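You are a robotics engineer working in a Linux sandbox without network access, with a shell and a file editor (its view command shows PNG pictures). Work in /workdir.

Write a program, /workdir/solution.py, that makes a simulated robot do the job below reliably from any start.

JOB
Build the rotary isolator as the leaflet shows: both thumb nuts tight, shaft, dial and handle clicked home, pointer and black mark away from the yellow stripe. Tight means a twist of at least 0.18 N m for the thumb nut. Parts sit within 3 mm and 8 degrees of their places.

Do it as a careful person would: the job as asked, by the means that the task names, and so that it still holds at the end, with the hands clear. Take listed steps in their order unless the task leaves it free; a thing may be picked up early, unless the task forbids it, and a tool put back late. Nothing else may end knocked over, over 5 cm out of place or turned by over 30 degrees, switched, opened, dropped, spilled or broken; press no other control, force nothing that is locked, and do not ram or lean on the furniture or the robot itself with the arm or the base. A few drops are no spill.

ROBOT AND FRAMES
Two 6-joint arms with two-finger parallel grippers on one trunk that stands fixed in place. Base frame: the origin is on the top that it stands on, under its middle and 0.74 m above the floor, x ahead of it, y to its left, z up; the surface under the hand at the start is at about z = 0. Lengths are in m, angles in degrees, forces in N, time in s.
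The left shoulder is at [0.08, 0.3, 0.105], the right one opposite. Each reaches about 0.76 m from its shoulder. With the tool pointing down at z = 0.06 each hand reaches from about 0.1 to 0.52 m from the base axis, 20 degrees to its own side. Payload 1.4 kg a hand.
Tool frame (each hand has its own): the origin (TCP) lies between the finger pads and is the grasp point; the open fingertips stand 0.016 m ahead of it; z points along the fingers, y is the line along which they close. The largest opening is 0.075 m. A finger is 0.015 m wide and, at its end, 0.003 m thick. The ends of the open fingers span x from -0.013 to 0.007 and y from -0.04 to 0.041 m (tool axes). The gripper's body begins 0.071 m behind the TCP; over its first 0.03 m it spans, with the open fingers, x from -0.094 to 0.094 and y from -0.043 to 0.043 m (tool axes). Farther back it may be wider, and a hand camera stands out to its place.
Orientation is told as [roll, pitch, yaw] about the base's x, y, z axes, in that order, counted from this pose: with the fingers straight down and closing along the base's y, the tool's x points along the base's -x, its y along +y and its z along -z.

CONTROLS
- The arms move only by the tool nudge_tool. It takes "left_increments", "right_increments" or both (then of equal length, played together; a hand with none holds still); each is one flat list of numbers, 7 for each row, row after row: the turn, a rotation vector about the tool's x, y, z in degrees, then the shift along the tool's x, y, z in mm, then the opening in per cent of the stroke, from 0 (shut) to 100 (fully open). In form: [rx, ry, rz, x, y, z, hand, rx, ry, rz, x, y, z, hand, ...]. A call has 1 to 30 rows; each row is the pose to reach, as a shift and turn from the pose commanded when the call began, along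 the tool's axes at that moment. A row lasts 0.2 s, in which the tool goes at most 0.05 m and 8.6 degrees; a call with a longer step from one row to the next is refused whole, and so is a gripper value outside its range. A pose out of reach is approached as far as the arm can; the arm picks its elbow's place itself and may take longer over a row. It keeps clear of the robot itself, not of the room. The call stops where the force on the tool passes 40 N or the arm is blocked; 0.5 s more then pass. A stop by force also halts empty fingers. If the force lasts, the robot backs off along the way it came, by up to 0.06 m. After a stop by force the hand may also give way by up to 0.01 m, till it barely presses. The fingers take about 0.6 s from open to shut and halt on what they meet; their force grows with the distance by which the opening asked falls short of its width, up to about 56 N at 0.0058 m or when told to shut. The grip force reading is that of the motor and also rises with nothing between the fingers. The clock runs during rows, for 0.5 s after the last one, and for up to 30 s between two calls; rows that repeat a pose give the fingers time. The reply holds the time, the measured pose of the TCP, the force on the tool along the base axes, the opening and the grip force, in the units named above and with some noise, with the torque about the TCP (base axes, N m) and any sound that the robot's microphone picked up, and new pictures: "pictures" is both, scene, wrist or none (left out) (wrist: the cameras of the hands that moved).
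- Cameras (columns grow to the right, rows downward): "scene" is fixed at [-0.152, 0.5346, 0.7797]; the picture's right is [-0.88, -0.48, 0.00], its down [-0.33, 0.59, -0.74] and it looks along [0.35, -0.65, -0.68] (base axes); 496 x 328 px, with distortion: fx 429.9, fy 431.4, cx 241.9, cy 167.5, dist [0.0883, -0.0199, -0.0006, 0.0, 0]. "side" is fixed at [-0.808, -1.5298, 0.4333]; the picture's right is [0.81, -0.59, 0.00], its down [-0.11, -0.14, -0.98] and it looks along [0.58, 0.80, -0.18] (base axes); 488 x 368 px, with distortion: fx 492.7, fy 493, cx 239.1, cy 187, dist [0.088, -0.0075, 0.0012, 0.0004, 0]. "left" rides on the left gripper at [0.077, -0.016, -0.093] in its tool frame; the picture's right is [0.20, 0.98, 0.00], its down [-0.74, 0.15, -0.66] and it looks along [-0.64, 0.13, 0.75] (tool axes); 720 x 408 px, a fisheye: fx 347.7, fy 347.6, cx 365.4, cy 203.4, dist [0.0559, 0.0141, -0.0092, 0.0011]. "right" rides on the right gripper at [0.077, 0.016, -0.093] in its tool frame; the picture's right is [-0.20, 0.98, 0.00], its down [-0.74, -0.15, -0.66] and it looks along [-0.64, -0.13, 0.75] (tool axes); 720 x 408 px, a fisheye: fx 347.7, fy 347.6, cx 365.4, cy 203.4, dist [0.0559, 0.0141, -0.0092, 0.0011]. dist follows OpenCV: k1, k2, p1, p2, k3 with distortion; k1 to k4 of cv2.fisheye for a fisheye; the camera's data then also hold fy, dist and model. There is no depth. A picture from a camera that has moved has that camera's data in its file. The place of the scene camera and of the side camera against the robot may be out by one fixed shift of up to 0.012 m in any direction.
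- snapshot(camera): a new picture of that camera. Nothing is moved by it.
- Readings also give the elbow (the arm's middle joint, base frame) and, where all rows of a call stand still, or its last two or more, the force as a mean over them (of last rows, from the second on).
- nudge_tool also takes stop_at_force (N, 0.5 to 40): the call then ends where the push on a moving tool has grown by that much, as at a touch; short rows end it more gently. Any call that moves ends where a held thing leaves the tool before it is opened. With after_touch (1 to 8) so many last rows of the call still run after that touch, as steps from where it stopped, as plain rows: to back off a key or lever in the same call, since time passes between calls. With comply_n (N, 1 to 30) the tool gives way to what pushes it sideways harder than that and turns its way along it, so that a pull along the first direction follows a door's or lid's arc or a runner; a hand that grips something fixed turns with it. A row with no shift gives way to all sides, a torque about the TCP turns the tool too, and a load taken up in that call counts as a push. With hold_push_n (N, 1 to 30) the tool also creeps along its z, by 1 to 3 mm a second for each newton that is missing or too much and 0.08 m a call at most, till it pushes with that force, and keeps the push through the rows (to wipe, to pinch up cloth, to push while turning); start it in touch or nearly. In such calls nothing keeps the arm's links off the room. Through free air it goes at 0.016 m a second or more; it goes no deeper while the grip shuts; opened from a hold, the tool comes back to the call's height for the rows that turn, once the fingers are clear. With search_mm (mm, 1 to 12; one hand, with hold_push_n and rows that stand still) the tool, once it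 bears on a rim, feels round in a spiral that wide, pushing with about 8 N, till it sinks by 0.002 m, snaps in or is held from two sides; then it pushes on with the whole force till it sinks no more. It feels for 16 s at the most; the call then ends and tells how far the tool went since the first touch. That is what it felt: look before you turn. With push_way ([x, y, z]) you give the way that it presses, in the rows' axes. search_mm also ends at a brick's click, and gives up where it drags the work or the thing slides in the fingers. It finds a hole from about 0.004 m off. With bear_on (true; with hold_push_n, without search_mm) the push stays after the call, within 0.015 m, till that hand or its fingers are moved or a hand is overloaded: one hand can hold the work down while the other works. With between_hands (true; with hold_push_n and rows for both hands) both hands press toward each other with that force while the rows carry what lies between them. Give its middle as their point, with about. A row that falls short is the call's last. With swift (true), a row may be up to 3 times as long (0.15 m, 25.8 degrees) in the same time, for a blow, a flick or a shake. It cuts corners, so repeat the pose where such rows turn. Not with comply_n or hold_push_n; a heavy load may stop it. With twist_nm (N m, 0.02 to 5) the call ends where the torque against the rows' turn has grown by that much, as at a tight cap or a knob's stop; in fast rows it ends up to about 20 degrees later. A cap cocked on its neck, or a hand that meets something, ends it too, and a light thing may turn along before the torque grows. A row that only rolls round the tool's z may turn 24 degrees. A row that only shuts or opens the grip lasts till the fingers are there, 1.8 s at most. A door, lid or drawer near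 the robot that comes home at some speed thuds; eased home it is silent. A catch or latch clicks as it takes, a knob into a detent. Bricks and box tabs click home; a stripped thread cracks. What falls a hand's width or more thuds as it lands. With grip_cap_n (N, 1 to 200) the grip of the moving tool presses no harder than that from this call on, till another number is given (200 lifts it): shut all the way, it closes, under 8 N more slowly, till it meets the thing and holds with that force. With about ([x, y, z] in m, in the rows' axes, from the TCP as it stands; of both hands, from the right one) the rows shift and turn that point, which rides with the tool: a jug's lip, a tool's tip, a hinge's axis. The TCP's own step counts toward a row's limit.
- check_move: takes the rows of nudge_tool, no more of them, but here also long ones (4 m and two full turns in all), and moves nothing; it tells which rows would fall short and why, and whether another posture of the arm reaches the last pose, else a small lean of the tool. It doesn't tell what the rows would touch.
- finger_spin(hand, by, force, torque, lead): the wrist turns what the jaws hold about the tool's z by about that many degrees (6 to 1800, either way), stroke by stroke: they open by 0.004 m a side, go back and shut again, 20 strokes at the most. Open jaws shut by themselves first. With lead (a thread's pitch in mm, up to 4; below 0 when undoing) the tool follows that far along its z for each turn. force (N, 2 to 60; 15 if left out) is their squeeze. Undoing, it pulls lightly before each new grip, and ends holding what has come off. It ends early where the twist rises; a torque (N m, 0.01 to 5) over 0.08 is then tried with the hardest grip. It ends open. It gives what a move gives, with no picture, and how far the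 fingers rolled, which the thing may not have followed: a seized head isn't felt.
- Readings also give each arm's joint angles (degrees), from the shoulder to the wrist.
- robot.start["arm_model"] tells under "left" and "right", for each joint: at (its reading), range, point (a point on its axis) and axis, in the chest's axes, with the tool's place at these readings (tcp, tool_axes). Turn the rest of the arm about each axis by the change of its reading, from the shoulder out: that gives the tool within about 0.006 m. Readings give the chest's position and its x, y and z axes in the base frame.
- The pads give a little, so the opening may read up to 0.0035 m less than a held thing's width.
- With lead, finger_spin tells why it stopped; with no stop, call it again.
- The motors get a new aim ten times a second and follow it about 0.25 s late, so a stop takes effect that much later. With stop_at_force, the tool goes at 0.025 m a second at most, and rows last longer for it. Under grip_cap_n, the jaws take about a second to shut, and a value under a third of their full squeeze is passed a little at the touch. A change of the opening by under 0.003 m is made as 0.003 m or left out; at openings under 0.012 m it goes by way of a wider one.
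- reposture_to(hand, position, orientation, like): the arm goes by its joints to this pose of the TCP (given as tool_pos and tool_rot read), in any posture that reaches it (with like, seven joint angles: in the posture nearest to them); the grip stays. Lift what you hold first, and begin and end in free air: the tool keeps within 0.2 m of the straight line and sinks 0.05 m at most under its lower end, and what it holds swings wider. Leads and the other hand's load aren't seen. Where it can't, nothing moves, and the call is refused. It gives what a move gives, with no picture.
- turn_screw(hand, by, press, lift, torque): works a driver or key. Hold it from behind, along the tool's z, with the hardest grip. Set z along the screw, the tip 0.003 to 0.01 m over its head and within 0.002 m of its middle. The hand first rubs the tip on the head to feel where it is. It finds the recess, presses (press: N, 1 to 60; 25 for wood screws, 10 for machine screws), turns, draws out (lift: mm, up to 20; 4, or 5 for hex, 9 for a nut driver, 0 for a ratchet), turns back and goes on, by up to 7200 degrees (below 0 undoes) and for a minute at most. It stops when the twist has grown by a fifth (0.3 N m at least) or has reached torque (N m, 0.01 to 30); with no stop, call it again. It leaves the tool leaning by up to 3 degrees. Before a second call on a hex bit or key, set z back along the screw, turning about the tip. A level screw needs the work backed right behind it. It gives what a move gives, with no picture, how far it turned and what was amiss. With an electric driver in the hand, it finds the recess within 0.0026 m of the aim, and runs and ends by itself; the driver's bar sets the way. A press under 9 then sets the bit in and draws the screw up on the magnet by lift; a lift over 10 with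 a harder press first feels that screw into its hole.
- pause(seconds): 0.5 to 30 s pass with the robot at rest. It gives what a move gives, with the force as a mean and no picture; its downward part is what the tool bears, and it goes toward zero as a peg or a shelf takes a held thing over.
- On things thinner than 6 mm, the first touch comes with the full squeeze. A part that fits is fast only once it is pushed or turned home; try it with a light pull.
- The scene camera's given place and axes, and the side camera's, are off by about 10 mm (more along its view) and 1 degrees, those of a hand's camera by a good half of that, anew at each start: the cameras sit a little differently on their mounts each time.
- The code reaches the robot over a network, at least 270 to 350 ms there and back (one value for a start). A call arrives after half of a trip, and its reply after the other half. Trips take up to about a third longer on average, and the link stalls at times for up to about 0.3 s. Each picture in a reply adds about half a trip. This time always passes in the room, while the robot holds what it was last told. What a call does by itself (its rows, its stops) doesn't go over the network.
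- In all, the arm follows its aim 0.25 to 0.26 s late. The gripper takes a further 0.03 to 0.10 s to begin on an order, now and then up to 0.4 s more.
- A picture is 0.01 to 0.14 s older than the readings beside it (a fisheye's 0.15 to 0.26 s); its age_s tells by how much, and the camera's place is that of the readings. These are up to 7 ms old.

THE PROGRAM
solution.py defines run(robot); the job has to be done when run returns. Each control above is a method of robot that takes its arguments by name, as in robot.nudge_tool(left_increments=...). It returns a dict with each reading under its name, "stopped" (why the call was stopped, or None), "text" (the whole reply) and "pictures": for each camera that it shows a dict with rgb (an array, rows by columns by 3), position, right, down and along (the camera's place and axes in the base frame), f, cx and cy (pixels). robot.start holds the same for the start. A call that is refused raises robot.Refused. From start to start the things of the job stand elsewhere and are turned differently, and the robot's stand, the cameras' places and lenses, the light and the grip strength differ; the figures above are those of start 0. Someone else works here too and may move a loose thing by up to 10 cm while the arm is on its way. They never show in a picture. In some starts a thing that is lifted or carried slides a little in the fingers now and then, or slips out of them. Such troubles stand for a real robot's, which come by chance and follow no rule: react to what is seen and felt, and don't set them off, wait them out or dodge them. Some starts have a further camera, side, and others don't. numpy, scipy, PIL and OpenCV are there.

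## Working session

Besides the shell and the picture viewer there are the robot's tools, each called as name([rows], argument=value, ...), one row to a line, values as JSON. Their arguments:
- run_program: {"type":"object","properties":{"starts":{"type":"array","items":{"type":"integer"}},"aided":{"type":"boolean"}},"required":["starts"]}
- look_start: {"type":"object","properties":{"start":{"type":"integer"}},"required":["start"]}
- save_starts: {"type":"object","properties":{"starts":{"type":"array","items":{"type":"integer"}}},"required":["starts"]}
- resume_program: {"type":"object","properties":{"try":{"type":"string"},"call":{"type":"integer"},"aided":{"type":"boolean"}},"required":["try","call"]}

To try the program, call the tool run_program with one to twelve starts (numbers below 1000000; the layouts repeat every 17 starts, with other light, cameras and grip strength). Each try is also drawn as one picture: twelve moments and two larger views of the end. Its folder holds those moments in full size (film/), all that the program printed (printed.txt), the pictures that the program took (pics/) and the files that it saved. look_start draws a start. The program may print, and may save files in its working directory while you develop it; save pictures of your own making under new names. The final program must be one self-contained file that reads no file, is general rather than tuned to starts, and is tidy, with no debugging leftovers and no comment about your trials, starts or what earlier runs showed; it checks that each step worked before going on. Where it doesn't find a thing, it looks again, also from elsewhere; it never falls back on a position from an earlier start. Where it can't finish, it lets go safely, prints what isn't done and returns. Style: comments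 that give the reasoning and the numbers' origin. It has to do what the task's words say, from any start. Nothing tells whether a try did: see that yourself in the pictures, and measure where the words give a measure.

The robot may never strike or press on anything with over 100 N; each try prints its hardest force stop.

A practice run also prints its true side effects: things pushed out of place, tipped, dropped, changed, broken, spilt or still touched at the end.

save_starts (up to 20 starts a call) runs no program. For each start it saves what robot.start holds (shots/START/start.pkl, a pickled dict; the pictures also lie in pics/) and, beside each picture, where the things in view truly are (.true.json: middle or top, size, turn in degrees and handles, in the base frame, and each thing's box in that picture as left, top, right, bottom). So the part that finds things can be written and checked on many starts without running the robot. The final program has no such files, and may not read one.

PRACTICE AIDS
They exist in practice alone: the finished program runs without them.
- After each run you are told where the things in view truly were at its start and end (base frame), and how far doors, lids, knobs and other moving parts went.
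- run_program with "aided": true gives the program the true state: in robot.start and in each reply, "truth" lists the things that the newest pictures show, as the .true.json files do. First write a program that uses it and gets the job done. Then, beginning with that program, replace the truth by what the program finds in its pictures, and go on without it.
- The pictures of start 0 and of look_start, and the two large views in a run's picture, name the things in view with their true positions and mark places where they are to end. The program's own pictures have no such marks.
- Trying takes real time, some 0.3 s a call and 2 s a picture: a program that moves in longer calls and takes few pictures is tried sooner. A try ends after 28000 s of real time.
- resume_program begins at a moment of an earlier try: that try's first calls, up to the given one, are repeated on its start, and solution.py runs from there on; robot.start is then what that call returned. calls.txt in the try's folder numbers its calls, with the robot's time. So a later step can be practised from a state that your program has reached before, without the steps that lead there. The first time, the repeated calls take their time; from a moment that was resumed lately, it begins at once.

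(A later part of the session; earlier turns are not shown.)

```bash
cd /workdir/dev; cat src/h_job.py src/j_run.py
```

```text
# --------------------------------------------------------------------------- the job

# Heights on the base, as close pictures of the built-in parts give them.
SHAFT_FOOT, STACK_FOOT, PLATE_TOP, DIAL_FOOT, SHAFT_TOP = 9.5, 15.0, 69.0, 69.5, 104.0
SNAP_PARTS = ("shaft", "dial", "handle")
PITCH, THREAD_START = 1.0, 7.0                  # an M6 nut slides on till it is 7 mm over the plate


class Step:
    """One part to fit: its seat on the base, and the heights of its foot, falling, at which it
    meets something that it has to pass over or go into."""

    def __init__(self, kind, x, y, z, entries):
        self.kind, self.seat, self.entries = kind, shift(x, y, z), [e - z for e in entries]
        self.thing = None                       # the part, once it is built in
        self.failed = []                        # headings of the grips with which it did not go in


def leaflet_steps():
    steps = [Step("shaft", 0, 0, SHAFT_FOOT, [BLOCK_TOP])]
    for level, colour in enumerate(("brown", "black", "grey")):
        z = STACK_FOOT + level * DECK_HEIGHT
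        steps += [Step(f"{colour} deck", 0, 0, z, [SHAFT_TOP, STUD_TOP]),
                  Step("cam", 0, 0, z + DECK_FLOOR, [SHAFT_TOP]),
                  Step("bridge", 0, SLOT_Y - 0.5, z + DECK_FLOOR, [])]
    return steps + [Step("end plate", 0, 0, STACK_FOOT + 3 * DECK_HEIGHT, [SHAFT_TOP, STUD_TOP]),
                    *[Step("nut", x, 0, PLATE_TOP + THREAD_START, [STUD_TOP]) for x in (-STUD_X, STUD_X)],
                    Step("dial", 0, 0, DIAL_FOOT, [SHAFT_TOP]),
                    Step("handle", 0, 0, DIAL_FOOT + 24, [SHAFT_TOP])]


class Builder(Handler):
    """Fetches the parts and fits them onto the base."""

    def __init__(self, robot):
        super().__init__(robot)
        self.steps = leaflet_steps()

    def rise_over(self, step):
        """Height over its seat from which a part comes straight down."""
        top = STUD_TOP if step.kind in ("shaft", "bridge", "nut") else SHAFT_TOP
        return top + 12 - step.seat[2, 3]

    def fitting_costs(self, step, tools, widths, needed):
        """Cost of fitting the part with the tool at each of these poses in its frame, and the
        seat for each: the cheapest of the turns at which the part is the same.  A part that snaps
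        needs room to be pressed; a bridge drops the last bit if the fingers stand on its rim."""
        above = 1.5 if step.kind == "bridge" else -2.0 * (step.kind in SNAP_PARTS)
        period = PERIOD.get(step.kind, 2 * np.pi)
        seats = step.seat @ pose(np.outer(np.arange(0, 2 * np.pi - 0.01, period), UP))
        goals = (self.base.world @ shift(z=above) @ seats[:, None] @ tools).reshape(-1, 4, 4)
        openings = np.tile(np.asarray(widths) + LET_GO, len(seats))
        costs = self.descents(self.fitter, goals, self.rise_over(step), openings, needed, self.unbuilt(step.kind), upright=True)
        costs = costs.reshape(len(seats), -1)
        return costs.min(0), seats[costs.argmin(0)]

    @property
    def fitter(self):
        return min(self.arms, key=lambda arm: norm(arm.shoulder - self.base.middle))

    def wanted_grips(self, step):
        """The grips with which the part can be fitted, with their costs."""
        choice = [g for g in GRIPS[step.kind] if g.key[2] < 45]         # a steeper hand skids under load
        for needed in (0.8, -0.7):
            costs = self.fitting_costs(step, np.array([g.tool for g in choice]), [g.width for g in choice], needed)[0]
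            if np.isfinite(costs).any():
                return {g: c + 2 * step.failed.count(g.key[1]) for g, c in zip(choice, costs) if c < np.inf}
        raise Trouble(f"the hand can't bring the {step.kind} to its place")

    def unbuilt(self, kind):
        return [t for t in self.found() if t.kind == kind and all(t is not step.thing for step in self.steps)]

    def loose_part(self, kind):
        """A part of this kind that is not built in yet; it is searched for if need be.  One in a
        hand or lying wrongly on the base comes first."""
        if not self.unbuilt(kind):
            self.look_for(lambda: self.unbuilt(kind), next(t.last for t in self.missing() if t.kind == kind))
        if not self.unbuilt(kind):
            raise Trouble(f"the {kind} is nowhere to be seen")
        return min(self.unbuilt(kind), key=lambda t: (t.parent is None, norm(t.middle - self.base.middle)))

    def take_stock(self):
        """Look for loose things that are no longer where they were: they may now be in the way."""
        self.drop_doubtful()
        for thing in self.missing():
            if thing.pose is None and not thing.sought:
                thing.sought = True
                self.look_for(lambda: thing.pose is not None, thing.last)
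        if self.base.pose is None:
            raise Trouble("the base is nowhere to be seen")

    def fetch(self, step):
        """Get the part into the fitting hand in such a way that it can be fitted; returns the seat.
        After three tries with one hold, the part is set down and taken anew."""
        arm = self.fitter
        for _ in range(6):
            thing, wanted = self.loose_part(step.kind), self.wanted_grips(step)
            if thing.parent is arm:
                cost, seat = self.fitting_costs(step, invert(thing.pose)[None], [arm.width + 1.5], -0.7)
                arm.tries += 1
                if cost[0] < np.inf and thing.misses < 3 and arm.tries <= 3:
                    return seat[0]
                step.failed += [arm.grip.key[1]] * (arm.tries > 1)
            elif thing.parent is None and not thing.toppled and len(thing.tried) < 3:
                best = self.best_grips(arm, thing, list(wanted), list(wanted.values()))
                self.log("fetch", None, None, step.kind, *[(g.key, round(c, 1)) for c, g in best])
                if best:
                    self.pick(arm, thing, best[0][1])
                    continue
            self.move_over(thing, arm, wanted)
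        raise Trouble(f"no fit grip on the {step.kind} was got")

    def over(self, arm, seat, height):
        """Pose of the tool with its part this high over the seat."""
        return self.base.world @ shift(z=height) @ seat @ invert(arm.held.pose)

    def offset(self, thing, seat):
        """How far a part is from its seat, as a twist."""
        return untwist(invert(self.base.world @ seat) @ thing.world)

    def sees_base(self, arm, picture):
        return any(t.parent is self.base for t in self.fits) or self.refind(arm, picture, self.base, (4, 4, 0), (0, 0, 4))

    def find_base(self, arm, picture):
        if not self.sees_base(arm, picture):
            raise Trouble("the base can't be made out")

    def bring_over(self, arm, step, seat):
        """Carry the part over its seat, making sure of it and of the base.  A wide part hides
        the base, so that is first looked at from beside, best on the camera's side of the hand."""
        rise, side = self.rise_over(step), np.sign(arm.mount[1, 3])
        for aside in (-55, 80, -90) if "deck" in step.kind or step.kind == "end plate" else (0, -45, 45):
            goal = self.over(arm, seat, rise) @ shift(y=aside * side)
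            q, reached = arm.approach(goal)
            if reached and self.gap(arm, q[None])[0] > 3:
                picture = self.travel(arm, goal)
                self.check_load(arm)
                if self.sees_base(arm, picture):
                    return self.slide(arm, self.over(arm, seat, rise), step=15.0, still=1)
        raise Trouble("the base can't be made out")

    def close_in(self, arm, seat, height):
        """Come down to this height over the seat and look.  The last corrections are made on the
        way down, so that the joints that carry the descent keep to one side of their friction.
        A bridge has only 2.5 mm to pass the cam, so it comes down farther out."""
        thing = arm.held
        foot = place(thing.pose, thing.shape.corners[thing.shape.corners[:, 2] == 0])
        wide = shift(y=-2.5 * (thing.kind == "bridge")) @ seat
        self.slide(arm, self.over(arm, wide, height + 7), step=8.0, still=1)
        self.settle(arm, self.over(arm, wide, height + 5), foot, 1.0, tries=1)
        self.look(arm)
        self.check_load(arm)
        for above in (3.5, 2, 1, 0.3, 0):
            off = self.settle(arm, self.over(arm, wide if above > 3 else seat, height + above), foot, 0.5, tries=1)
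            if off < 0.6 and above < 3 or arm.bears:
                break

    def feel_in(self, arm, force=4.0, reach=3.0):
        """Let the robot feel round for the way in; it then pushes on as far as the part goes."""
        lower = arm.chain(arm.solve(shift(z=-10) @ arm.tool, arm.q)[0])[0]
        way = (invert(arm.read) @ lower)[:3, 3]
        arm.play(arm.q[None], still=1, hold_push_n=force, search_mm=reach, push_way=(way / norm(way)).round(4).tolist())
        self.log("feel", None, None, arm.force, arm.reply["text"])

    def look_again(self, arm):
        """Measure where the part has got to; its push may have moved the loose base."""
        self.belief.loosen(self.base, "pose", np.diag(spreads((1, 1, 0), (0, 0, 1)) ** 2))
        self.look(arm)
        self.check_load(arm, seen=False)

    def lower(self, arm, step, seat):
        """Thread the part over or into what it meets, down to its seat."""
        def height():
            self.log("at", None, None, self.offset(arm.held, seat) * [1, 1, 1, 57.3, 57.3, 57.3])
            # What the links have given under a load since the last picture isn't in the readings.
            return self.offset(arm.held, seat)[2] + GIVE * max(arm.force[2] - arm.force_looked[2], 0)

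        for entry in step.entries:
            if height() > entry + 1:
                self.close_in(arm, seat, entry + 1.5)
                self.sink(arm, self.over(arm, seat, max(entry - 4.5, -0.5)), 1.3)
            if height() > entry - 2.2:
                self.feel_in(arm)
                self.look_again(arm)
            if height() > entry - 1.7:
                raise Trouble(f"the {step.kind} does not go on")
        if height() > 7:
            self.sink(arm, self.over(arm, seat, 4), 3.0)
        self.sink(arm, self.over(arm, seat, 0), 1.3)
        if height() > (4 if step.kind == "nut" else 9):
            raise Trouble(f"the {step.kind} sticks on its way down")

    def slot_in(self, arm, seat):
        """Put a bridge into its slot, whose 3 mm rim is too low for that search.  A picture tells
        whether it has passed the rim, on which the fingertips may then stand; if not, places
        round about are tried.  A leaning hand skids inward when it bears, so outer ones come first."""
        for x, y in ((0, -0.2), (0, -1.1), (0, 0.7), (0.8, -0.2), (-0.8, -0.2), (0, -2.0)):
            aim = shift(x, y) @ seat
            self.close_in(arm, aim, RIM + 1.5)
            self.sink(arm, self.over(arm, aim, -0.7), 1.3)
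            self.look_again(arm)
            off = self.offset(arm.held, seat)
            self.log("slot", None, None, off * [1, 1, 1, 57.3, 57.3, 57.3], arm.force)
            tips = off[2] + place(invert(arm.held.pose), PAD_POINTS)[:, 2].min()
            if off[2] < 1.3 or (off[2] < 2.1 or tips < RIM + 1.2) and norm(off[:2]) < 1:
                return
        raise Trouble("the bridge does not go into its slot")

    def press_home(self, arm):
        """Press harder and harder till the part snaps in; the arm gives about 1 mm for 3 N."""
        start = arm.tool
        for depth in (4, 7, 9, 11, 13, 15):
            ran = arm.play(arm.solve(shift(z=-depth) @ start, arm.q)[0][None], still=1, pressing=True)
            self.log("press", None, None, depth, arm.tool[:3, 3] - start[:3, 3], arm.force, arm.reply["text"])
            if "snap" in arm.heard or not ran or arm.force[2] > 32:
                break
        arm.play(arm.q[None], still=1)
        if "snap" not in arm.heard:
            raise Trouble(f"the {arm.held.kind} does not click home")

    def fit(self, arm, step, seat):
        thing = arm.held
        self.bring_over(arm, step, seat)
        arm.heard = ""
        if step.kind == "bridge":
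            self.slot_in(arm, seat)
        else:
            self.lower(arm, step, seat)
        if step.kind in SNAP_PARTS:
            self.press_home(arm)
        clear = self.over(arm, seat, self.rise_over(step))
        step.thing = thing
        self.let_go(arm, 22 * UP, self.base, seat, (0.6, 0.6, 1.0), (1, 1, 2))
        self.slide(arm, clear, step=12.0)

    def inspect(self, arm, step):
        """See that a part has stayed in its seat.  One that has not counts as loose again."""
        thing, picture, traces = step.thing, self.look(arm), []
        for _ in range(3):
            if picture is None or self.refind(arm, picture, thing, 3, 8):
                break
            fit, telling = self.measure(arm, picture, thing)
            traces += [fit.grade] * telling if fit else []
            picture, _ = self.view(arm, thing.middle[None], np.ones(1), farthest=300)
        if thing.kind == "bridge" and picture is not None:
            self.allow_for_roll(arm, picture, thing)
        off = self.offset(thing, thing.left_at)
        self.log("fitted", None, None, thing in self.fits, off * [1, 1, 1, 57.3, 57.3, 57.3], traces)
        if thing.kind == "nut":                 # it may have turned and gone on down
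            off[2:] = max(off[2], 0), 0, 0, 0
        if thing not in self.fits and traces and max(traces) < 0.36:
            self.lose(thing)
        elif not thing.roll and (thing not in self.fits or norm(off[:3]) < 2.8 and norm(off[3:]) < 7 * DEG):
            return
        step.thing = None
        raise Trouble(f"the {thing.kind} is not in its seat")


# --------------------------------------------------------------------------- the run

class Job(Tightener):
    """Takes the leaflet's steps in order and tries a step anew after a mishap."""

    ATTEMPTS = 16

    def retreat(self, arm):
        """Let go of whatever is fixed, and rise straight till the hand and its load are clear.
        A mishap at the loose base may have shifted that."""
        if self.base.pose is not None and norm(arm.tool[:3, 3] - self.base.middle) < 130:
            self.belief.loosen(self.base, "pose", np.diag(spreads((2.5, 2.5, 0), (0, 0, 2)) ** 2))
        if arm.held is None and arm.command == 0:
            arm.play(arm.q[None], still=3, opening=arm.opening + 10)
        if arm.held is not None and arm.opening < arm.width - 3:
            self.lose(arm.held)
        tools = pose(at=np.outer(np.arange(0, 140, 10), UP)) @ arm.tool
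        gaps = self.things_gap(tools, arm.opening, (), arm.held and (arm.held.shape, arm.held.pose))
        for tool in tools[np.argmax(gaps >= min(8, gaps.max())):0:-1]:
            path = arm.line(tool, 6.0)
            if path is not None and self.room_gap(arm, path, arm.opening).min() > -3:
                arm.play(path, still=1)
                break

    def persist(self, name, action):
        """Do something; after a mishap, get clear and try it anew.  A picture that shows too
        little can make a fit break down with a ValueError, which counts as one."""
        for attempt in range(self.ATTEMPTS):
            try:
                self.log("STEP", None, None, name, attempt)
                for arm in self.arms if attempt else []:
                    self.retreat(arm)
                return action()
            except (Trouble, self.robot.Refused, ValueError) as trouble:
                print(f"{name}: {trouble}"[:160])
                self.log("TROUBLE", None, None, str(trouble))
        raise Trouble(f"{self.ATTEMPTS} tries at the {name} failed")

    def carry_out(self, step):
        """Take a step of the leaflet, or what is left of it.  A nut that has gone 3 mm down its
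        thread can't have left its stud, and must not be pulled at."""
        self.take_stock()
        if step.thing is None:
            self.fit(self.fitter, step, self.fetch(step))
        if step.kind != "nut" or step.thing.pose[2, 3] > step.seat[2, 3] - 3:
            self.inspect(self.fitter, step)
        if step.kind == "nut":
            self.tighten(self.fitter, step.thing)

    def wind_up(self):
        """Put down whatever is still held, and take the hands away."""
        for arm in self.arms:
            try:
                self.retreat(arm)
                if arm.held is not None:
                    self.move_over(arm.held, arm, {GRIPS[arm.held.kind][0]: 0.0})
                self.rest(arm)
            except Exception as trouble:
                print(f"The {arm.side} hand is not put away: {trouble}")


def run(robot):
    job = Job(robot)
    to_do = list(job.steps)
    try:
        job.persist("survey", job.explore)
        while to_do:
            job.persist(to_do[0].kind, lambda: job.carry_out(to_do[0]))
            to_do.pop(0)
    except Exception as trouble:                # whatever went wrong, the hands still have to let go
        print(f"Stopped, because {trouble}. Not done: {', '.join(step.kind for step in to_do)}.")
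    job.wind_up()
    if not to_do:
        print("The isolator is built.")
```

```bash
cd /workdir/dev; cat src/f_moves.py
```

```text
# --------------------------------------------------------------------------- moving about

FAR = 30.0                                      # gaps beyond this are not worked out
SPOTS = CHART[::12, ::12].reshape(-1, 3)
# The robot won't move nearer to itself than some balls and rods allow; these were fitted, within
# 4 mm, to what check_move passes.  A ball is x, y, z, radius; a finger's y counts from its pad.
LINK_RADIUS = 54.0
CAMERA_BALL = np.array([77.0, 16, -93, 22])
HAND_BALLS = np.array([[-11.0, 0, -80, 43], [-67, 0, -83, 44]])
FINGER_BALLS = np.array([[-5.0, -2, -3, 15], [-10, -4, -57, 32], [-75, 20, -62, 11]])
POLE_RODS = (((32, 0, 0), (-123, 0, 450), 22), ((6, 0, 0), (6, 0, 35), 49))


class Trouble(Exception):
    """A step did not work; the state of things has been noted, so it can be tried anew."""


class NoWay(Trouble):
    """No route was found; nothing has moved."""


class Mover(World):
    """Plans and makes moves that keep clear of everything known."""

    def __init__(self, robot):
        super().__init__(robot)
        self.robot, self.random = robot, np.random.default_rng(0)
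        # Postures with the hand up and its camera looking down, to choose views and detours from.
        low, high = np.array([[-125, -50, 40, -20, 30, -115], [125, 60, 150, 85, 150, 115]]) * DEG
        for arm in self.arms:
            q = self.random.uniform(low, high, (100000, 6))
            tool = in_lots(arm.tool_at, q, 5000)
            camera = tool @ arm.mount
            arm.park = arm.home
            arm.postures = q[(camera[:, 2, 2] < -0.72) & (camera[:, 2, 3] < 370) & (tool[:, 2, 3] > 110)]
        for arm in self.arms:
            self.glimpse(arm, self.take_in(arm, robot.start["pictures"][arm.side]))

    def other(self, arm):
        return self.arms[arm is self.arms[0]]

    @staticmethod
    def links(pivots):
        """Points along upper arm, forearm and wrist."""
        share = np.array([0.25, 0.5, 0.75, 1.0])[:, None]
        return np.concatenate([pivots[..., i, None, :] * (1 - share) + pivots[..., i + 1, None, :] * share
                               for i in range(1, 5)], -2)

    @staticmethod
    def hand_gap(in_hand, shape, opening):
        """Gap between the gripper and a shape at each of these poses in the tool's frame."""
        gap = np.full(len(in_hand), FAR)
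        near = hand_distance(place(in_hand, shape.middle[None])[:, 0], opening) < shape.radius + FAR
        if near.any():
            tips = hand_points(opening)
            tips = tips[tips[:, 2] > -12]
            gap[near] = np.minimum(hand_distance(place(in_hand[near], shape.hull_points), opening).min(1),
                                   shape.distance(place(invert(in_hand[near]), tips)).min(1))
        return np.minimum(gap, FAR)

    @staticmethod
    def part_gap(poses, shape, other):
        """Gap between a shape at each of these poses in another's frame, and that other."""
        gap = np.full(len(poses), FAR)
        near = other.distance(place(poses, shape.middle[None])[:, 0]) < shape.radius + FAR
        if near.any():
            gap[near] = np.minimum(other.distance(place(poses[near], shape.hull_points)).min(1),
                                   shape.distance(place(invert(poses[near]), other.hull_points)).min(1))
        return np.minimum(gap, FAR)

    def own_gap(self, arm, q, opening):
        """Gap of an arm to the pole, the arms' feet and its own shoulder and upper arm: as the
        robot's own check sees it, which goes by the readings, and as it truly is."""
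        tool, pivots, _ = arm.chain(q)
        finger = FINGER_BALLS + [0, opening / 2, 0, 0]
        balls = np.vstack([CAMERA_BALL * [1, -np.sign(arm.shoulder[1]), 1, 1], HAND_BALLS, finger, finger * [1, -1, 1, 1]])
        middles, ahead = place(tool, balls[:, :3]), (pivots[:, 1] - pivots[:, 0]) * [1, 1, 0]
        motor = arm.shoulder + 44 * ahead / norm(ahead)[:, None] + 97 * UP
        gaps = [norm(middles - motor[:, None]) - 25, rod_distance(middles, pivots[:, 1], pivots[:, 2]) - 42]
        gaps += [norm(np.maximum(np.abs(middles - a.shoulder) - [7, 72, 46], 0)) - 33 for a in self.arms]
        gaps = [gap - balls[:, 3] for gap in gaps]
        points = np.concatenate([middles, self.links(pivots)], 1)
        radii = np.r_[balls[:, 3], np.full(points.shape[1] - len(balls), LINK_RADIUS)]
        gaps += [rod_distance(points, np.array(a), np.array(b)) - radius - radii for a, b, radius in POLE_RODS]
        gripper, true = hand_points(opening), arm.tool_at(q)
        gaps += [FIXTURES.distance(place(true, gripper[gripper[:, 0] < 10][::3])) - 3,
                 FIXTURES.distance(place(true, arm.mount[None, :3, 3])) - 18]
        return np.concatenate(gaps, 1).min(1)

    def room_gap(self, arm, q, opening, load=None, parked=False):
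        """Gap of the arm to the robot, and to the leaflet and the fences less 10 mm for what the
        chart may be off.  The other arm counts as it stands, or as parked."""
        def links(arm, q):
            return self.links(place(arm.foot, arm.chain(arm.true_joints(q))[1]))

        tools, gaps = arm.tool_at(q), [self.own_gap(arm, q, opening)]
        hand, limbs = place(tools, hand_points(opening)[::3]), links(arm, q)
        if load is not None:
            part = place(tools @ load[1], load[0].hull_points[::6])
            gaps.append(FIXTURES.distance(part + 2 * UP).min(1))
            hand = np.concatenate([hand, part], 1)
        other = self.other(arm)
        stands = other.park if parked else other.q
        theirs = cKDTree(np.vstack([links(other, stands), place(other.tool_at(stands), hand_points(STROKE)[::3])]))
        gaps += [theirs.query(hand[:, ::4])[0].min(1) - LINK_RADIUS - 10, theirs.query(limbs)[0].min(1) - 2 * LINK_RADIUS - 10]
        for points, radius in ((hand, 10), (limbs, LINK_RADIUS + 10)):
            gaps.append(-(points[..., :2] @ self.fences[:, :2].T + self.fences[:, 2]).max((1, 2)) - radius)
            if self.leaflet is not None:
                # An arm whose camera has not yet seen known things may be 30 mm off the chart.
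                doubt = 30 / (1 + arm.sure_looks)
                gaps.append(LEAFLET.distance(place(invert(self.leaflet), points)).min(1) - radius - doubt)
        if not self.surveyed:
            # Until the table is known, stay over the height of any part and near the shoulder.
            gaps += [hand[..., 2].min(1) - 115, 370 - norm(hand[..., :2] - arm.shoulder[:2]).max(1)]
        return np.min(gaps, axis=0)

    def things_gap(self, tools, opening, ignore=(), load=None):
        """Gap of the gripper, and of its load (shape, pose in hand), to the things."""
        gap = np.full(len(tools), FAR)
        for thing in self.found():
            if thing not in ignore and not isinstance(thing.parent, Arm):
                at = thing.world
                gap = np.minimum(gap, self.hand_gap(invert(tools) @ at, thing.shape, opening))
                if load is not None:
                    gap = np.minimum(gap, self.part_gap(invert(at) @ tools @ load[1], load[0], thing.shape))
        return gap

    def gap(self, arm, q):
        """Gap of the arm as it is, with what it holds, to everything."""
        if len(q) > LOT:
            return in_lots(lambda some: self.gap(arm, some), q)
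        load = arm.held and (arm.held.shape, arm.held.pose)
        tools, lowest = arm.tool_at(q), hand_points(arm.opening)
        if load:
            lowest = np.vstack([lowest, place(load[1], load[0].corners)])
        return np.min([self.room_gap(arm, q, arm.opening, load), self.things_gap(tools, arm.opening, (), load),
                       place(tools, lowest)[..., 2].min(1)], axis=0)

    def route(self, arm, goal, margin=14.0, search=0):
        """Corners of a free way to a posture, or None.  It goes straight in the joints if it
        can, else back along the fingers, across and in, else round by some raised posture; at
        last it is sought at random, for `search` rounds."""
        start, known = arm.q, {}
        ends = np.array([start, goal])
        end_gaps, end_places = self.gap(arm, ends), arm.tool_at(ends)[:, :3, 3]

        def spare(q):
            # Near either end the way may be as narrow as it is there.
            away = norm(arm.tool_at(q)[:, None, :3, 3] - end_places)
            needed = end_gaps - 1.5 + 0.1 * np.maximum(away - 30, 0) + np.clip(-end_gaps, 0, 0.4 * away)
            return self.gap(arm, q) - np.minimum(needed.min(1), margin)

        def free(a, b):
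            key = a.tobytes() + b.tobytes()
            if key not in known:
                q = arm.between(a, b, pace=0.4)
                known[key] = all(spare(q[k::3]).min() >= 0 for k in range(min(3, len(q))))
            return known[key]

        def raised_by(q, height):
            goal = shift(z=max(height - 55, 0)) @ arm.tool_at(q) @ shift(z=-min(height, 55))
            return arm.solve(goal, q, turn_weight=20.0)[0] if height else q

        heights = (0, 25, 55, 90, 130)
        outs, ins = ([raised_by(q, h) for h in heights] for q in ends)
        pairs = sorted(itertools.product(range(len(heights)), repeat=2), key=sum)
        ways = [[outs[i], ins[j]] for i, j in pairs]
        detours = arm.postures[np.argsort(norm(arm.postures - start) + norm(arm.postures - goal))[:300]]
        detours = detours[self.gap(arm, detours) > margin][::3][:25]
        ways += [[outs[i], via, ins[j]] for i, j in ((1, 1), (3, 1), (1, 3), (3, 3), (0, 0)) for via in detours]
        refusals = 0
        for way in itertools.chain(ways, self.grown_ways(arm, ends, spare, free, search)):
            corners = [start] + way + [goal]
            corners = [start] + [b for a, b in zip(corners, corners[1:]) if a is not b and norm(a - b) > 0]
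            if refusals < 12 and all(free(a, b) for a, b in zip(corners, corners[1:])):
                if self.allowed(arm, corners):
                    return corners
                refusals += 1
        return None

    def grown_ways(self, arm, ends, spare, free, rounds):
        """Grow a tree of short free steps from each end; where they meet, cut the corners."""
        trees = [[ends[0]]], [[ends[1]]]
        for turn in range(rounds):
            tree, other = trees[turn % 2], trees[1 - turn % 2]
            aim = self.random.choice(arm.postures) if turn % 4 > 1 else other[-1][-1]
            branch = min(tree, key=lambda some: norm(some[-1] - aim))
            tips = np.clip(branch[-1] + self.random.normal(0, 5 * DEG, (40, 6)), arm.low, arm.high)
            room = spare(tips)
            tip = tips[np.argmax(np.where(room < 0, -99, np.minimum(room, 8) / 60 - norm(tips - aim)))]
            if free(branch[-1], tip):
                tree.append(branch + [tip])
                meets = min(other, key=lambda some: norm(some[-1] - tip))
                if free(tip, meets[-1]):
                    way, i = (tree[-1] + meets[::-1])[::1 - 2 * (turn % 2)], 0
                    while i < len(way) - 2:
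                        i += 1
                        del way[i:next((j for j in range(len(way) - 1, i, -1) if free(way[i - 1], way[j])), i)]
                    yield way[1:-1]

    def allowed(self, arm, corners):
        """Whether the robot's own check passes the way, with the fingers as they are."""
        q = np.vstack([arm.between(a, b) for a, b in zip(corners, corners[1:])] or corners)
        rows = arm.rows(arm.chain(q[::-(len(q) // 30 + 1)][::-1])[0])
        try:
            reply = self.robot.check_move(**{f"{arm.side}_increments": rows.round(3).ravel().tolist()})
        except self.robot.Refused:
            return False
        self.log("check", None, None, reply["text"][:200])
        return "every row is in reach" in reply["text"]

    def follow_route(self, arm, corners, look=False, **options):
        """Go along the corners, resting a row at each so that the lagging arm does not cut it.
        A part is carried at half the pace."""
        legs = [arm.between(a, b, 0.5 if arm.held else 1.0) for a, b in zip(corners, corners[1:])] or [corners[0][None]]
        path = np.vstack([np.vstack([leg, leg[-1:]]) for leg in legs])
        return self.step(arm, path, look=look, **options)

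    def step(self, arm, path, look=False, still=0, **options):
        """Run a path, with a picture at its end if asked; that has to wait for the arm to rest."""
        if not arm.play(path, max(still, 2 * look), look, **options):
            raise Trouble(f"the {arm.side} arm was stopped: {arm.reply['stopped']}")
        if "out of reach" in arm.reply["text"] and norm((arm.read - arm.chain(path[-1])[0])[:3, 3]) > 5:
            raise Trouble(f"the {arm.side} arm falls short of its aim")
        if look:
            return self.take_in(arm, arm.reply["pictures"][arm.side])

    def look(self, arm):
        return self.step(arm, arm.q[None], look=True)

    def rest(self, arm):
        """Park an arm out of the other's way."""
        if norm(arm.q - arm.park) > 3 * DEG:
            corners = self.route(arm, arm.park, search=100)
            if corners:
                self.follow_route(arm, corners)

    def choose_park(self, arm):
        """A raised posture on the arm's own side, well clear of everything."""
        choice = np.vstack([arm.home, arm.postures])
        hand = place(arm.tool_at(choice), BODY_POINTS)
        aside = (hand[..., 1] * np.sign(arm.shoulder[1])).min(1) > 210
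        choice = choice[aside & (norm(hand[..., :2] - arm.shoulder[:2]).min(1) > 130)]
        arm.park = choice[np.argmax(np.minimum(self.gap(arm, choice), 28) - norm(choice - arm.home))]

    def view(self, arm, spots, worth, farthest=460.0):
        """Take a picture from the posture that shows most of what the spots are worth.
        Returns it and which spots it shows."""
        mask = cv2.dilate(self.finger_mask(arm), np.ones((41, 41)))

        def sharpness(q):
            cameras = arm.tool_at(q) @ arm.mount
            points = place(invert(cameras), spots)
            pixels, reach = arm.lens.project(points), norm(points)
            shown = arm.lens.shows(pixels, 45) & (reach < farthest) & (cameras[:, 2:3, 3] > 0.62 * reach)
            return (shown & (sample(mask, pixels, cv2.INTER_NEAREST) == 0)) * (1.3 - 0.6 * reach / farthest)

        merit = in_lots(lambda q: sharpness(q) @ worth, arm.postures) * (1 - 0.05 * norm(arm.postures - arm.q))
        # New postures tell more about the arm's errors, and show what was hidden before.
        used = np.array([q for a, q, _ in self.glimpses if a is arm][-8:] + [arm.q])
        merit *= 1 - 0.5 * np.exp(-(norm(arm.postures[:, None] - used).min(1) / 0.6) ** 2)
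        order = np.argsort(-merit)
        for group in np.array_split(order, 10):
            group = group[(merit[group] > 0) & (self.gap(arm, arm.postures[group]) > 18)]
            for i in group[:3]:
                corners = self.route(arm, arm.postures[i])
                if corners:
                    return self.follow_route(arm, corners, look=True), sharpness(arm.postures[i:i + 1])[0] > 0
        return None, None

    def survey(self, wanted, worth, arms, pictures):
        """Look over the table until `wanted()` holds, each time at what is worth most of the
        SPOTS; their worth falls as they are seen."""
        nearer = np.argmin([norm(SPOTS - arm.shoulder) for arm in self.arms], axis=0)
        own = {arm: nearer == i for i, arm in enumerate(self.arms)}
        arm = arms[0]
        for _ in range(pictures):
            if wanted():
                break
            beyond = (SPOTS[:, :2] @ self.fences[:, :2].T + self.fences[:, 2]).max(1) > 100
            arm = max(arms, key=lambda a: (worth * ~beyond)[own[a]].sum() * (2 if a is arm else 1))
            self.rest(self.other(arm))
            keep = worth > 0.01 * worth.max()
            picture, shown = self.view(arm, SPOTS[keep], (worth * np.where(beyond, 0.3, 1))[keep])
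            if picture is None:
                worth[own[arm]] *= 0.3
                continue
            worth[np.flatnonzero(keep)[shown]] *= 0.12
            self.drop_doubtful()
            self.search(arm, picture)
            self.glimpse(arm, picture, anew=not self.surveyed)
        return wanted()

    def within_reach(self):
        """Worth of the SPOTS for a search of the whole table."""
        reach = np.min([norm(SPOTS - arm.shoulder) for arm in self.arms], axis=0)
        return np.clip((620 - reach) / 150, 0, 1) * np.clip((SPOTS[:, 0] + 80) / 160, 0, 1)

    def leave_leaflet(self, arm):
        """A hand may start under the leaflet's sloping board.  It then first draws out along the
        board without turning, as any other move could catch it.  It veers a little to the front,
        for a wall may stand behind."""
        if self.leaflet is None:
            return
        way = self.leaflet[:3, :3] @ [np.sign((invert(self.leaflet) @ arm.tool)[0, 3]), -0.3, 0]
        tools = pose(at=np.outer(np.arange(0, 150, 10), way)) @ arm.tool
        gaps = LEAFLET.distance(place(invert(self.leaflet) @ tools, hand_points(arm.opening))).min(1)
        self.log("leave", None, None, gaps)
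        for tool in tools[np.argmax(gaps >= min(70, gaps.max())):0:-1] if gaps[0] < 45 else []:
            path = arm.line(tool, 10.0)
            if path is not None and self.own_gap(arm, path, arm.opening).min() > 15:
                arm.play(path, still=1)
                break

    def tie_in(self, arm):
        """Have an arm look at what the other has found.  Until it has, the two may be 7 degrees
        at odds, and what it finds would be charted centimetres off."""
        self.rest(self.other(arm))
        for _ in range(8):
            known = self.found()
            if arm.sure_looks >= 4 or not known:
                return
            worth = np.array([t.shape.radius * min(t.seen, 2) for t in known])
            picture, _ = self.view(arm, np.array([t.middle for t in known]), worth)
            if picture is None:
                return
            self.glimpse(arm, picture)

    def explore(self):
        """Find the leaflet and the parts.  One arm goes first: the other stays where it is until
        the leaflet, which may stand right beside it, is on the chart."""
        worth, self.arms[1].park = self.within_reach(), self.arms[1].q
        for pictures in (6, 2, 2):
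            self.survey(lambda: False, worth, self.arms[:1], pictures)
            self.find_leaflet()
            if self.leaflet is not None:
                break
        self.leave_leaflet(self.arms[1])
        self.arms[1].park = self.arms[1].q
        self.tie_in(self.arms[1])
        self.survey(lambda: False, worth, self.arms[::-1], 3)
        self.survey(lambda: not self.missing() and all(t.seen > 1 for t in self.things if t.shape.radius > 40),
                    worth, self.arms[::-1], 10)
        self.find_leaflet()
        self.surveyed = True
        for arm in self.arms:
            self.choose_park(arm)

    def look_for(self, wanted, around):
        """Search round a place, then everywhere."""
        near = np.exp(-0.5 * (norm(SPOTS - around * [1, 1, 0]) / 80) ** 2)
        return self.survey(wanted, near, self.arms, 4) or self.survey(wanted, self.within_reach(), self.arms, 12)

    def drop_doubtful(self, misses=2):
        """A loose thing that pictures fail to show where it should be is missing again."""
        for thing in self.found():
            if thing.parent is None and thing.misses >= min(misses, thing.seen):
                thing.last, thing.pose = thing.pose[:3, 3], None
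```

```bash
cd /workdir/dev; cat src/i_nuts.py; cat drive.py; cat build.sh mkfinal.py; cat exps.py | head -60
```

```text
# --------------------------------------------------------------------------- thumb nuts

SPIN_GRIP = Grip(0, 0, 0, 25.2, 7, 13, 0)
SPIN_OPENING = 38.0
# The twist rises by about 0.01 N m a degree once a nut is down.  0.18 is asked for, and the
# fingers slip at about 0.43, so the last twist aims between the two.
SNUG_NM, TIGHT_NM = 0.14, 0.27


class Tightener(Builder):
    """Runs the thumb nuts down.  The robot's own finger_spin goes by the readings, and as the
    last joint's axis lies 43 mm beside the fingers, these then truly stray by some 4 mm in a
    quarter turn.  So the strokes are made here, with the arm's errors taken out."""

    base_stood = None

    def spin_poses(self, nut, yaws, lower=0.0):
        yaws = np.atleast_1d(yaws)
        at = pose(np.outer(yaws, UP), nut.pose[:3, 3] - np.outer(lower + 0 * yaws, UP))
        return self.base.world @ at @ SPIN_GRIP.held

    def free_stroke(self, arm, nut):
        """First and last turn of a clockwise stroke in which the fingers' wedges pass the shaft,
        even with the nut right down.  In more than 115 degrees the hand strays so far from the
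        stud that it drags the loose base along."""
        yaws = -np.arange(0, 720, 5) * DEG
        tools = self.spin_poses(nut, yaws, nut.pose[2, 3] - PLATE_TOP)
        free = np.isfinite(self.descents(arm, tools, THREAD_START + 5, SPIN_OPENING, 1.2, [nut], upright=True))
        free[1:] &= norm(np.diff(arm.solve(tools)[0], axis=0)) < 20 * DEG
        runs = [list(run) for ok, run in itertools.groupby(range(len(yaws)), free.__getitem__) if ok]
        run = max(runs, key=len, default=[])
        if len(run) < 10:
            raise Trouble("the hand has no room to turn the nut")
        spare = max(len(run) - 23, 2) // 2
        return yaws[run[spare]], yaws[run[-1 - spare]]

    def turned_since(self, arm, yaw):
        """How far the hand has turned clockwise from this turn; a stroke is under 270 degrees."""
        now = yaw_of(invert(self.base.world) @ arm.tool @ invert(SPIN_GRIP.held))
        return wrap(yaw - now - np.pi * 0.75) + np.pi * 0.75

    def come_round(self, arm, nut, yaw):
        """Bring the open fingers down round the nut, correcting just before their tips pass its top."""
        tips = np.array([[0, s * SPIN_OPENING / 2, TIP_Z] for s in (1, -1)])
        self.find_base(arm, self.travel(arm, self.spin_poses(nut, yaw, -30)[0], opening=SPIN_OPENING))
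        self.slide(arm, self.spin_poses(nut, yaw, -13)[0], still=1)
        self.settle(arm, self.spin_poses(nut, yaw, -11)[0], tips, 1.2, tries=2)
        self.slide(arm, self.spin_poses(nut, yaw)[0], step=3.0, still=1, stop_at_force=14)

    def pull(self, nut):
        """Friction in the thread drags the loose base round.  This is the shift of the nut, up to
        3 mm a stroke, that swings the base back to how it stood and draws it some way home."""
        now, home = self.base.world, self.base_stood
        pull = ((home - now)[:3, :3] @ nut.pose[:3, 3] + 0.3 * (home - now)[:3, 3]) * [1, 1, 0]
        return pull * min(1, 3 / (norm(pull) + 1e-9))

    def stroke(self, arm, nut, first, last, step, press, twist_nm):
        """Grip the nut and turn it, bearing down by `press` millimetres (3 N each) so that the
        thread takes and the loose base keeps still.  Returns whether the twist was reached."""
        start = self.spin_poses(nut, first)[0]
        off = norm((start - arm.tool)[:3, 3])
        if off > 12 or off > 4 and self.settle(arm, start, np.zeros((1, 3)), 2.5, tries=2) > 3.5:
            raise Trouble("the fingers are not round the nut")
        self.step(arm, arm.between(arm.q, arm.solve(start, arm.q)[0]), still=1, pressing=True, opening=0.0)
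        if abs(arm.opening - SPIN_GRIP.width + 0.7) > 2.6:
            raise Trouble("the fingers did not close on the nut")
        yaws = np.linspace(first, last, int((first - last) / step) + 2)[1:]
        tools = self.spin_poses(nut, yaws, press + (first - yaws) * PITCH / (2 * np.pi))
        path = arm.solve(pose(at=np.outer((first - yaws) / (first - last), self.pull(nut))) @ tools)[0]
        ran = arm.play(path, still=1, pressing=True, swift=True, twist_nm=twist_nm)
        turned = self.turned_since(arm, first)
        self.log("stroke", None, None, turned / DEG, step / DEG, arm.opening, arm.force, np.array(arm.reply[arm.side + "_moment"]), str(arm.reply["stopped"])[28:50])
        height = max(nut.pose[2, 3] - turned * PITCH / (2 * np.pi), PLATE_TOP)
        self.put(nut, self.base, shift(*nut.pose[:2, 3], height, yaw_of(nut.pose) - turned), (0.1, 0.1, 0.4), (0.3, 0.3, 8))
        if not ran and "torque" not in arm.reply["stopped"]:
            raise Trouble(f"the {arm.side} arm was stopped: {arm.reply['stopped']}")
        return not ran

    def swing_back(self, arm, nut, first):
        """Open, go back to a stroke's first turn, and see where the base has been pushed to."""
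        turned = self.turned_since(arm, first)
        yaws = np.linspace(first - turned, first, int(abs(turned) / (19 * DEG)) + 2)[1:]
        self.belief.loosen(self.base, "pose", np.diag(spreads((1.5, 1.5, 0), (0, 0, 1.5)) ** 2))
        path = np.vstack([arm.q, arm.q, arm.solve(self.spin_poses(nut, yaws))[0]])
        self.find_base(arm, self.step(arm, path, look=True, opening=SPIN_OPENING, at_row=1, swift=True))
        self.log("back", None, None, nut in self.fits, nut.pose[:3, 3], untwist(invert(self.spin_poses(nut, first)[0]) @ arm.tool)[:3],
                 self.base.pose[:2, 3], yaw_of(self.base.pose) / DEG)

    def tighten(self, arm, nut):
        """Run a nut down, swiftly but for its last turn, and then twist it tight slowly."""
        first, last = self.free_stroke(arm, nut)
        self.log("free", None, None, first / DEG, (first - last) / DEG)
        self.come_round(arm, nut, first)
        self.base_stood = self.base.world if self.base_stood is None else self.base_stood
        snug = False
        for _ in range(int(1.5 * THREAD_START / PITCH * 2 * np.pi / (first - last)) + 3):
            near = nut.pose[2, 3] < PLATE_TOP + 1.2 * PITCH
            if not snug:
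                snug = self.stroke(arm, nut, first, last, (10 if near else 21) * DEG, 3, SNUG_NM)
            elif self.stroke(arm, nut, first, max(last, first - 60 * DEG), 2.5 * DEG, 5, TIGHT_NM):
                break
            else:
                snug = False
            self.swing_back(arm, nut, first)
        else:
            raise Trouble("the nut does not get tight")
        self.step(arm, arm.q[None], still=2, opening=SPIN_OPENING)
        self.belief.loosen(nut, "pose", np.diag(spreads((0, 0, 1), 0) ** 2))
        self.slide(arm, shift(z=30) @ arm.tool, look=True)
        self.log("tight", None, None, nut in self.fits, nut.pose[:3, 3])
        if nut.pose[2, 3] > PLATE_TOP + 2.5:
            raise Trouble("the nut is tight before it is down")
        self.put(nut, self.base, shift(*nut.pose[:2, 3], PLATE_TOP, yaw_of(nut.pose)), 0.2, (0.3, 0.3, 5))
"""development driver: optional resume from a checkpoint, optional last step"""
import json, traceback, resource, time, rec
from sol import *
def run(robot):
    cfg = json.load(open('/workdir/dev/cfg.json')); R = rec.Rec(robot); rec.record_snaps(); t0 = time.time()
    job = None
    if cfg.get('raw'):
        import raw; return getattr(raw, cfg['raw'])(robot)
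    try:
        if cfg.get('many'):
            import pickle
            here = np.r_[robot.start['left_tool_pos'], robot.start['right_tool_pos']] * 1000
            def far(c):
                j = pickle.load(open('/workdir/runs/' + c['ck'], 'rb'))[1]
                return norm(np.r_[j.arms[1].read[:3, 3], j.arms[0].read[:3, 3]] - here)
            cfg = min(cfg['many'], key=far); print(cfg)
        if cfg.get('ck'):
            job = rec.restore(R, '/workdir/runs/' + cfg['ck']); job.__class__ = Job
            for new, old in zip(leaflet_steps(), job.steps): old.__dict__.update({k: v for k, v in new.__dict__.items() if k != 'thing'})
            for t in job.things: t.shape = SHAPES[t.kind]
            job.done -= cfg.get('redo', 0)
        else:
            job = Job(R); job.persist('survey', job.explore); job.done = 0; rec.checkpoint(job, 'e')
            if job.missing() or job.leaflet is None: print('missing', [t.kind for t in job.missing()], job.leaflet is None)
        if cfg.get('exp'):
            import exps; getattr(exps, cfg['exp'])(job, R)
        else:
            for step in job.steps[job.done:cfg.get('until', 99)]:
                job.persist(step.kind, lambda: job.carry_out(step)); job.done += 1; rec.checkpoint(job, f'{job.done}')
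    except Trouble as e: print('STOP', e)
    except Exception: print(traceback.format_exc()[-700:])
    try:
        if job and not cfg.get('exp'): job.wind_up()
    except Exception: print(traceback.format_exc()[-700:])
    R.save(); print('done', getattr(job, 'done', None), 'cpu', round(time.process_time()), 'wall', round(time.time() - t0), 'MB', resource.getrusage(0).ru_maxrss >> 10)
#!/bin/bash
cd /workdir/dev; cat src/*.py > sol.py
"""strip the log calls from sol.py and write /workdir/solution.py (or the path given)"""
import re, sys, ast
src = open('/workdir/dev/sol.py').read()
src = re.sub(r'\n\n    def log\(self, \*a, \*\*k\):\n        pass\n', '\n', src)
drop = set()
for n in ast.walk(ast.parse(src)):
    if isinstance(n, ast.Expr) and isinstance(n.value, ast.Call) and ast.unparse(n.value.func) == 'self.log':
        drop |= set(range(n.lineno, n.end_lineno + 1))
src = ''.join(l for i, l in enumerate(src.splitlines(True), 1) if i not in drop)
ast.parse(src); assert '.log(' not in src.replace('np.log(', '')
open(sys.argv[1] if len(sys.argv) > 1 else '/workdir/solution.py', 'w').write(src); print(len(src.splitlines()), 'lines')
import rec
from sol import *
def brief(r):
    return ' | '.join(l for l in r['text'].split('\n') if not l.startswith(('left_', 'right_', 'chest', 'clock', 'right joints', 'left joints')))
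def deck1(job, R):
    arm, step = job.fitter, job.steps[job.done]; seat = job.fetch(step); thing = arm.held
    foot = place(thing.pose, thing.shape.corners[thing.shape.corners[:, 2] == 0])
    goal = lambda h, x=0, y=0: job.base.world @ shift(x, y, h) @ seat @ invert(thing.pose)
    offset = lambda: untwist(invert(job.base.world @ seat) @ thing.world) * [1, 1, 1, 57.3, 57.3, 57.3]
    e = 104 - 14
    for y in (-45, 45):
        job.slide(arm, goal(e + 10, 0, y), step=12, look=True); rec.say('at', offset())
    job.slide(arm, goal(e + 6), step=8, still=1); job.settle(arm, goal(e + 3), foot, 0.5, tries=4)
    job.look(arm); rec.say('at', offset()); job.settle(arm, goal(e + 2), foot, 0.4, tries=4)
    rec.checkpoint(job, 'x')
    job.slide(arm, goal(e - 4), step=1.3, still=1, pressing=True); rec.say('entry', offset(), arm.force)
    job.step(arm, arm.chain(arm.q)[0][:0].reshape(0,6) if False else arm.q[None], look=True); rec.say('at', offset())
def tools(job):
    arm, step = job.fitter, job.steps[job.done]; seat = job.fetch(step); thing = arm.held
    foot = place(thing.pose, thing.shape.corners[thing.shape.corners[:, 2] == 0])
    goal = lambda h, x=0, y=0, yaw=0: job.base.world @ shift(x, y, h) @ seat @ shift(yaw=yaw * DEG) @ invert(thing.pose)
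    offset = lambda: untwist(invert(job.base.world @ seat) @ thing.world) * [1, 1, 1, 57.3, 57.3, 57.3]
    return arm, step, seat, thing, foot, goal, offset
def deck2(job, R):
    arm, step, seat, thing, foot, goal, offset = tools(job); e = 90
    job.slide(arm, goal(e + 2, 2.0, 1.8), step=1.3, still=1); rec.say('at', offset())
    job.slide(arm, goal(e - 3, 2.0, 1.8), step=1.3, still=1, pressing=True); rec.say('entry', offset(), arm.force)
    job.look(arm); rec.say('at', offset(), untwist(thing.pose) * [1, 1, 1, 57.3, 57.3, 57.3])
    arm.play(arm.q[None], still=2, hold_push_n=3, search_mm=4, push_way=(-arm.tool[2, :3]).round(3).tolist()); rec.say('search', offset(), arm.force, arm.reply['clock'], brief(arm.reply))
    job.check_load(arm, job.look(arm)); rec.say('at', offset())
    rec.checkpoint(job, 'y')
def nut1(job, R):
    arm, step, seat, thing, foot, goal, offset = tools(job)
    rec.checkpoint(job, 'h')
    job.bring_over(arm, step, seat); job.close_in(arm, seat, 15.5); rec.say('at', offset(), arm.q / DEG)
    rec.checkpoint(job, 'x')
    job.sink(arm, goal(10), 1.3); rec.say('at', offset(), arm.force)
    job.look(arm); rec.say('at', offset())
    rec.checkpoint(job, 'y')
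    for by in (90, 360):
        r = R.finger_spin(hand='right', by=by, lead=1.0, torque=0.25); arm.note(r); arm.command = arm.opening / 0.75
        rec.say('spin', offset(), arm.q / DEG, r['clock'], arm.opening, brief(r))
        job.look(arm); rec.say('at', offset())
def nuttruth(r):
    return [t for t in r.get('truth', {}).get('things', []) if 'nut' in t['name'] or 'base' in t['name']] if isinstance(r.get('truth'), dict) else [{k: v for k, v in t.items() if k not in ('box', 'size')} for t in r.get('truth', []) if 'nut' in t['name'] or 'base' in t['name']]
def nut2(job, R):
    arm, step, seat, thing, foot, goal, offset = tools(job)
    job.bring_over(arm, step, seat); job.close_in(arm, seat, 15.5); rec.say('at', offset(), arm.q / DEG)
    job.sink(arm, goal(10), 1.3); rec.say('at', offset(), arm.force)
    job.sink(arm, goal(0), 1.3); rec.say('at', offset(), arm.force, brief(arm.reply))
    job.look(arm); rec.say('at', offset(), nuttruth(arm.reply))
    for k in range(3):
        h = offset()[2]
        path = arm.solve(np.array([goal(h - 0.5 - a / 120, yaw=-a) for a in np.arange(7.5, 121, 7.5)]), arm.q)[0]
        arm.play(path, still=2, picture=True); rec.say('turned', offset(), arm.force, arm.reply['right_moment'], brief(arm.reply), nuttruth(arm.reply))
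        job.take_in(arm, arm.reply['pictures']['right']); rec.say('at', offset())
        arm.play(arm.q[None], still=3, opening=34); h = offset()[2]
        path = arm.solve(np.array([goal(h, yaw=-a) for a in np.arange(112.5, -1, -7.5)]), arm.q)[0]
        arm.play(path, still=2, picture=True); rec.say('back', offset(), arm.force, brief(arm.reply), nuttruth(arm.reply))
        job.take_in(arm, arm.reply['pictures']['right'])
```

```bash
cd /workdir; ls runs | tail -15; d=$(ls -d runs/048*121* 2>/dev/null | head -1); echo $d; ls runs/048* -d; 
```

```text
047_start103
047_start104
047_start105
048_start100
048_start102
048_start106
048_start107
048_start111
048_start112
048_start115
048_start117
048_start120
048_start121
048_start122
fake2
runs/048_start121
runs/048_start100
runs/048_start102
runs/048_start106
runs/048_start107
runs/048_start111
runs/048_start112
runs/048_start115
runs/048_start117
runs/048_start120
runs/048_start121
runs/048_start122
```

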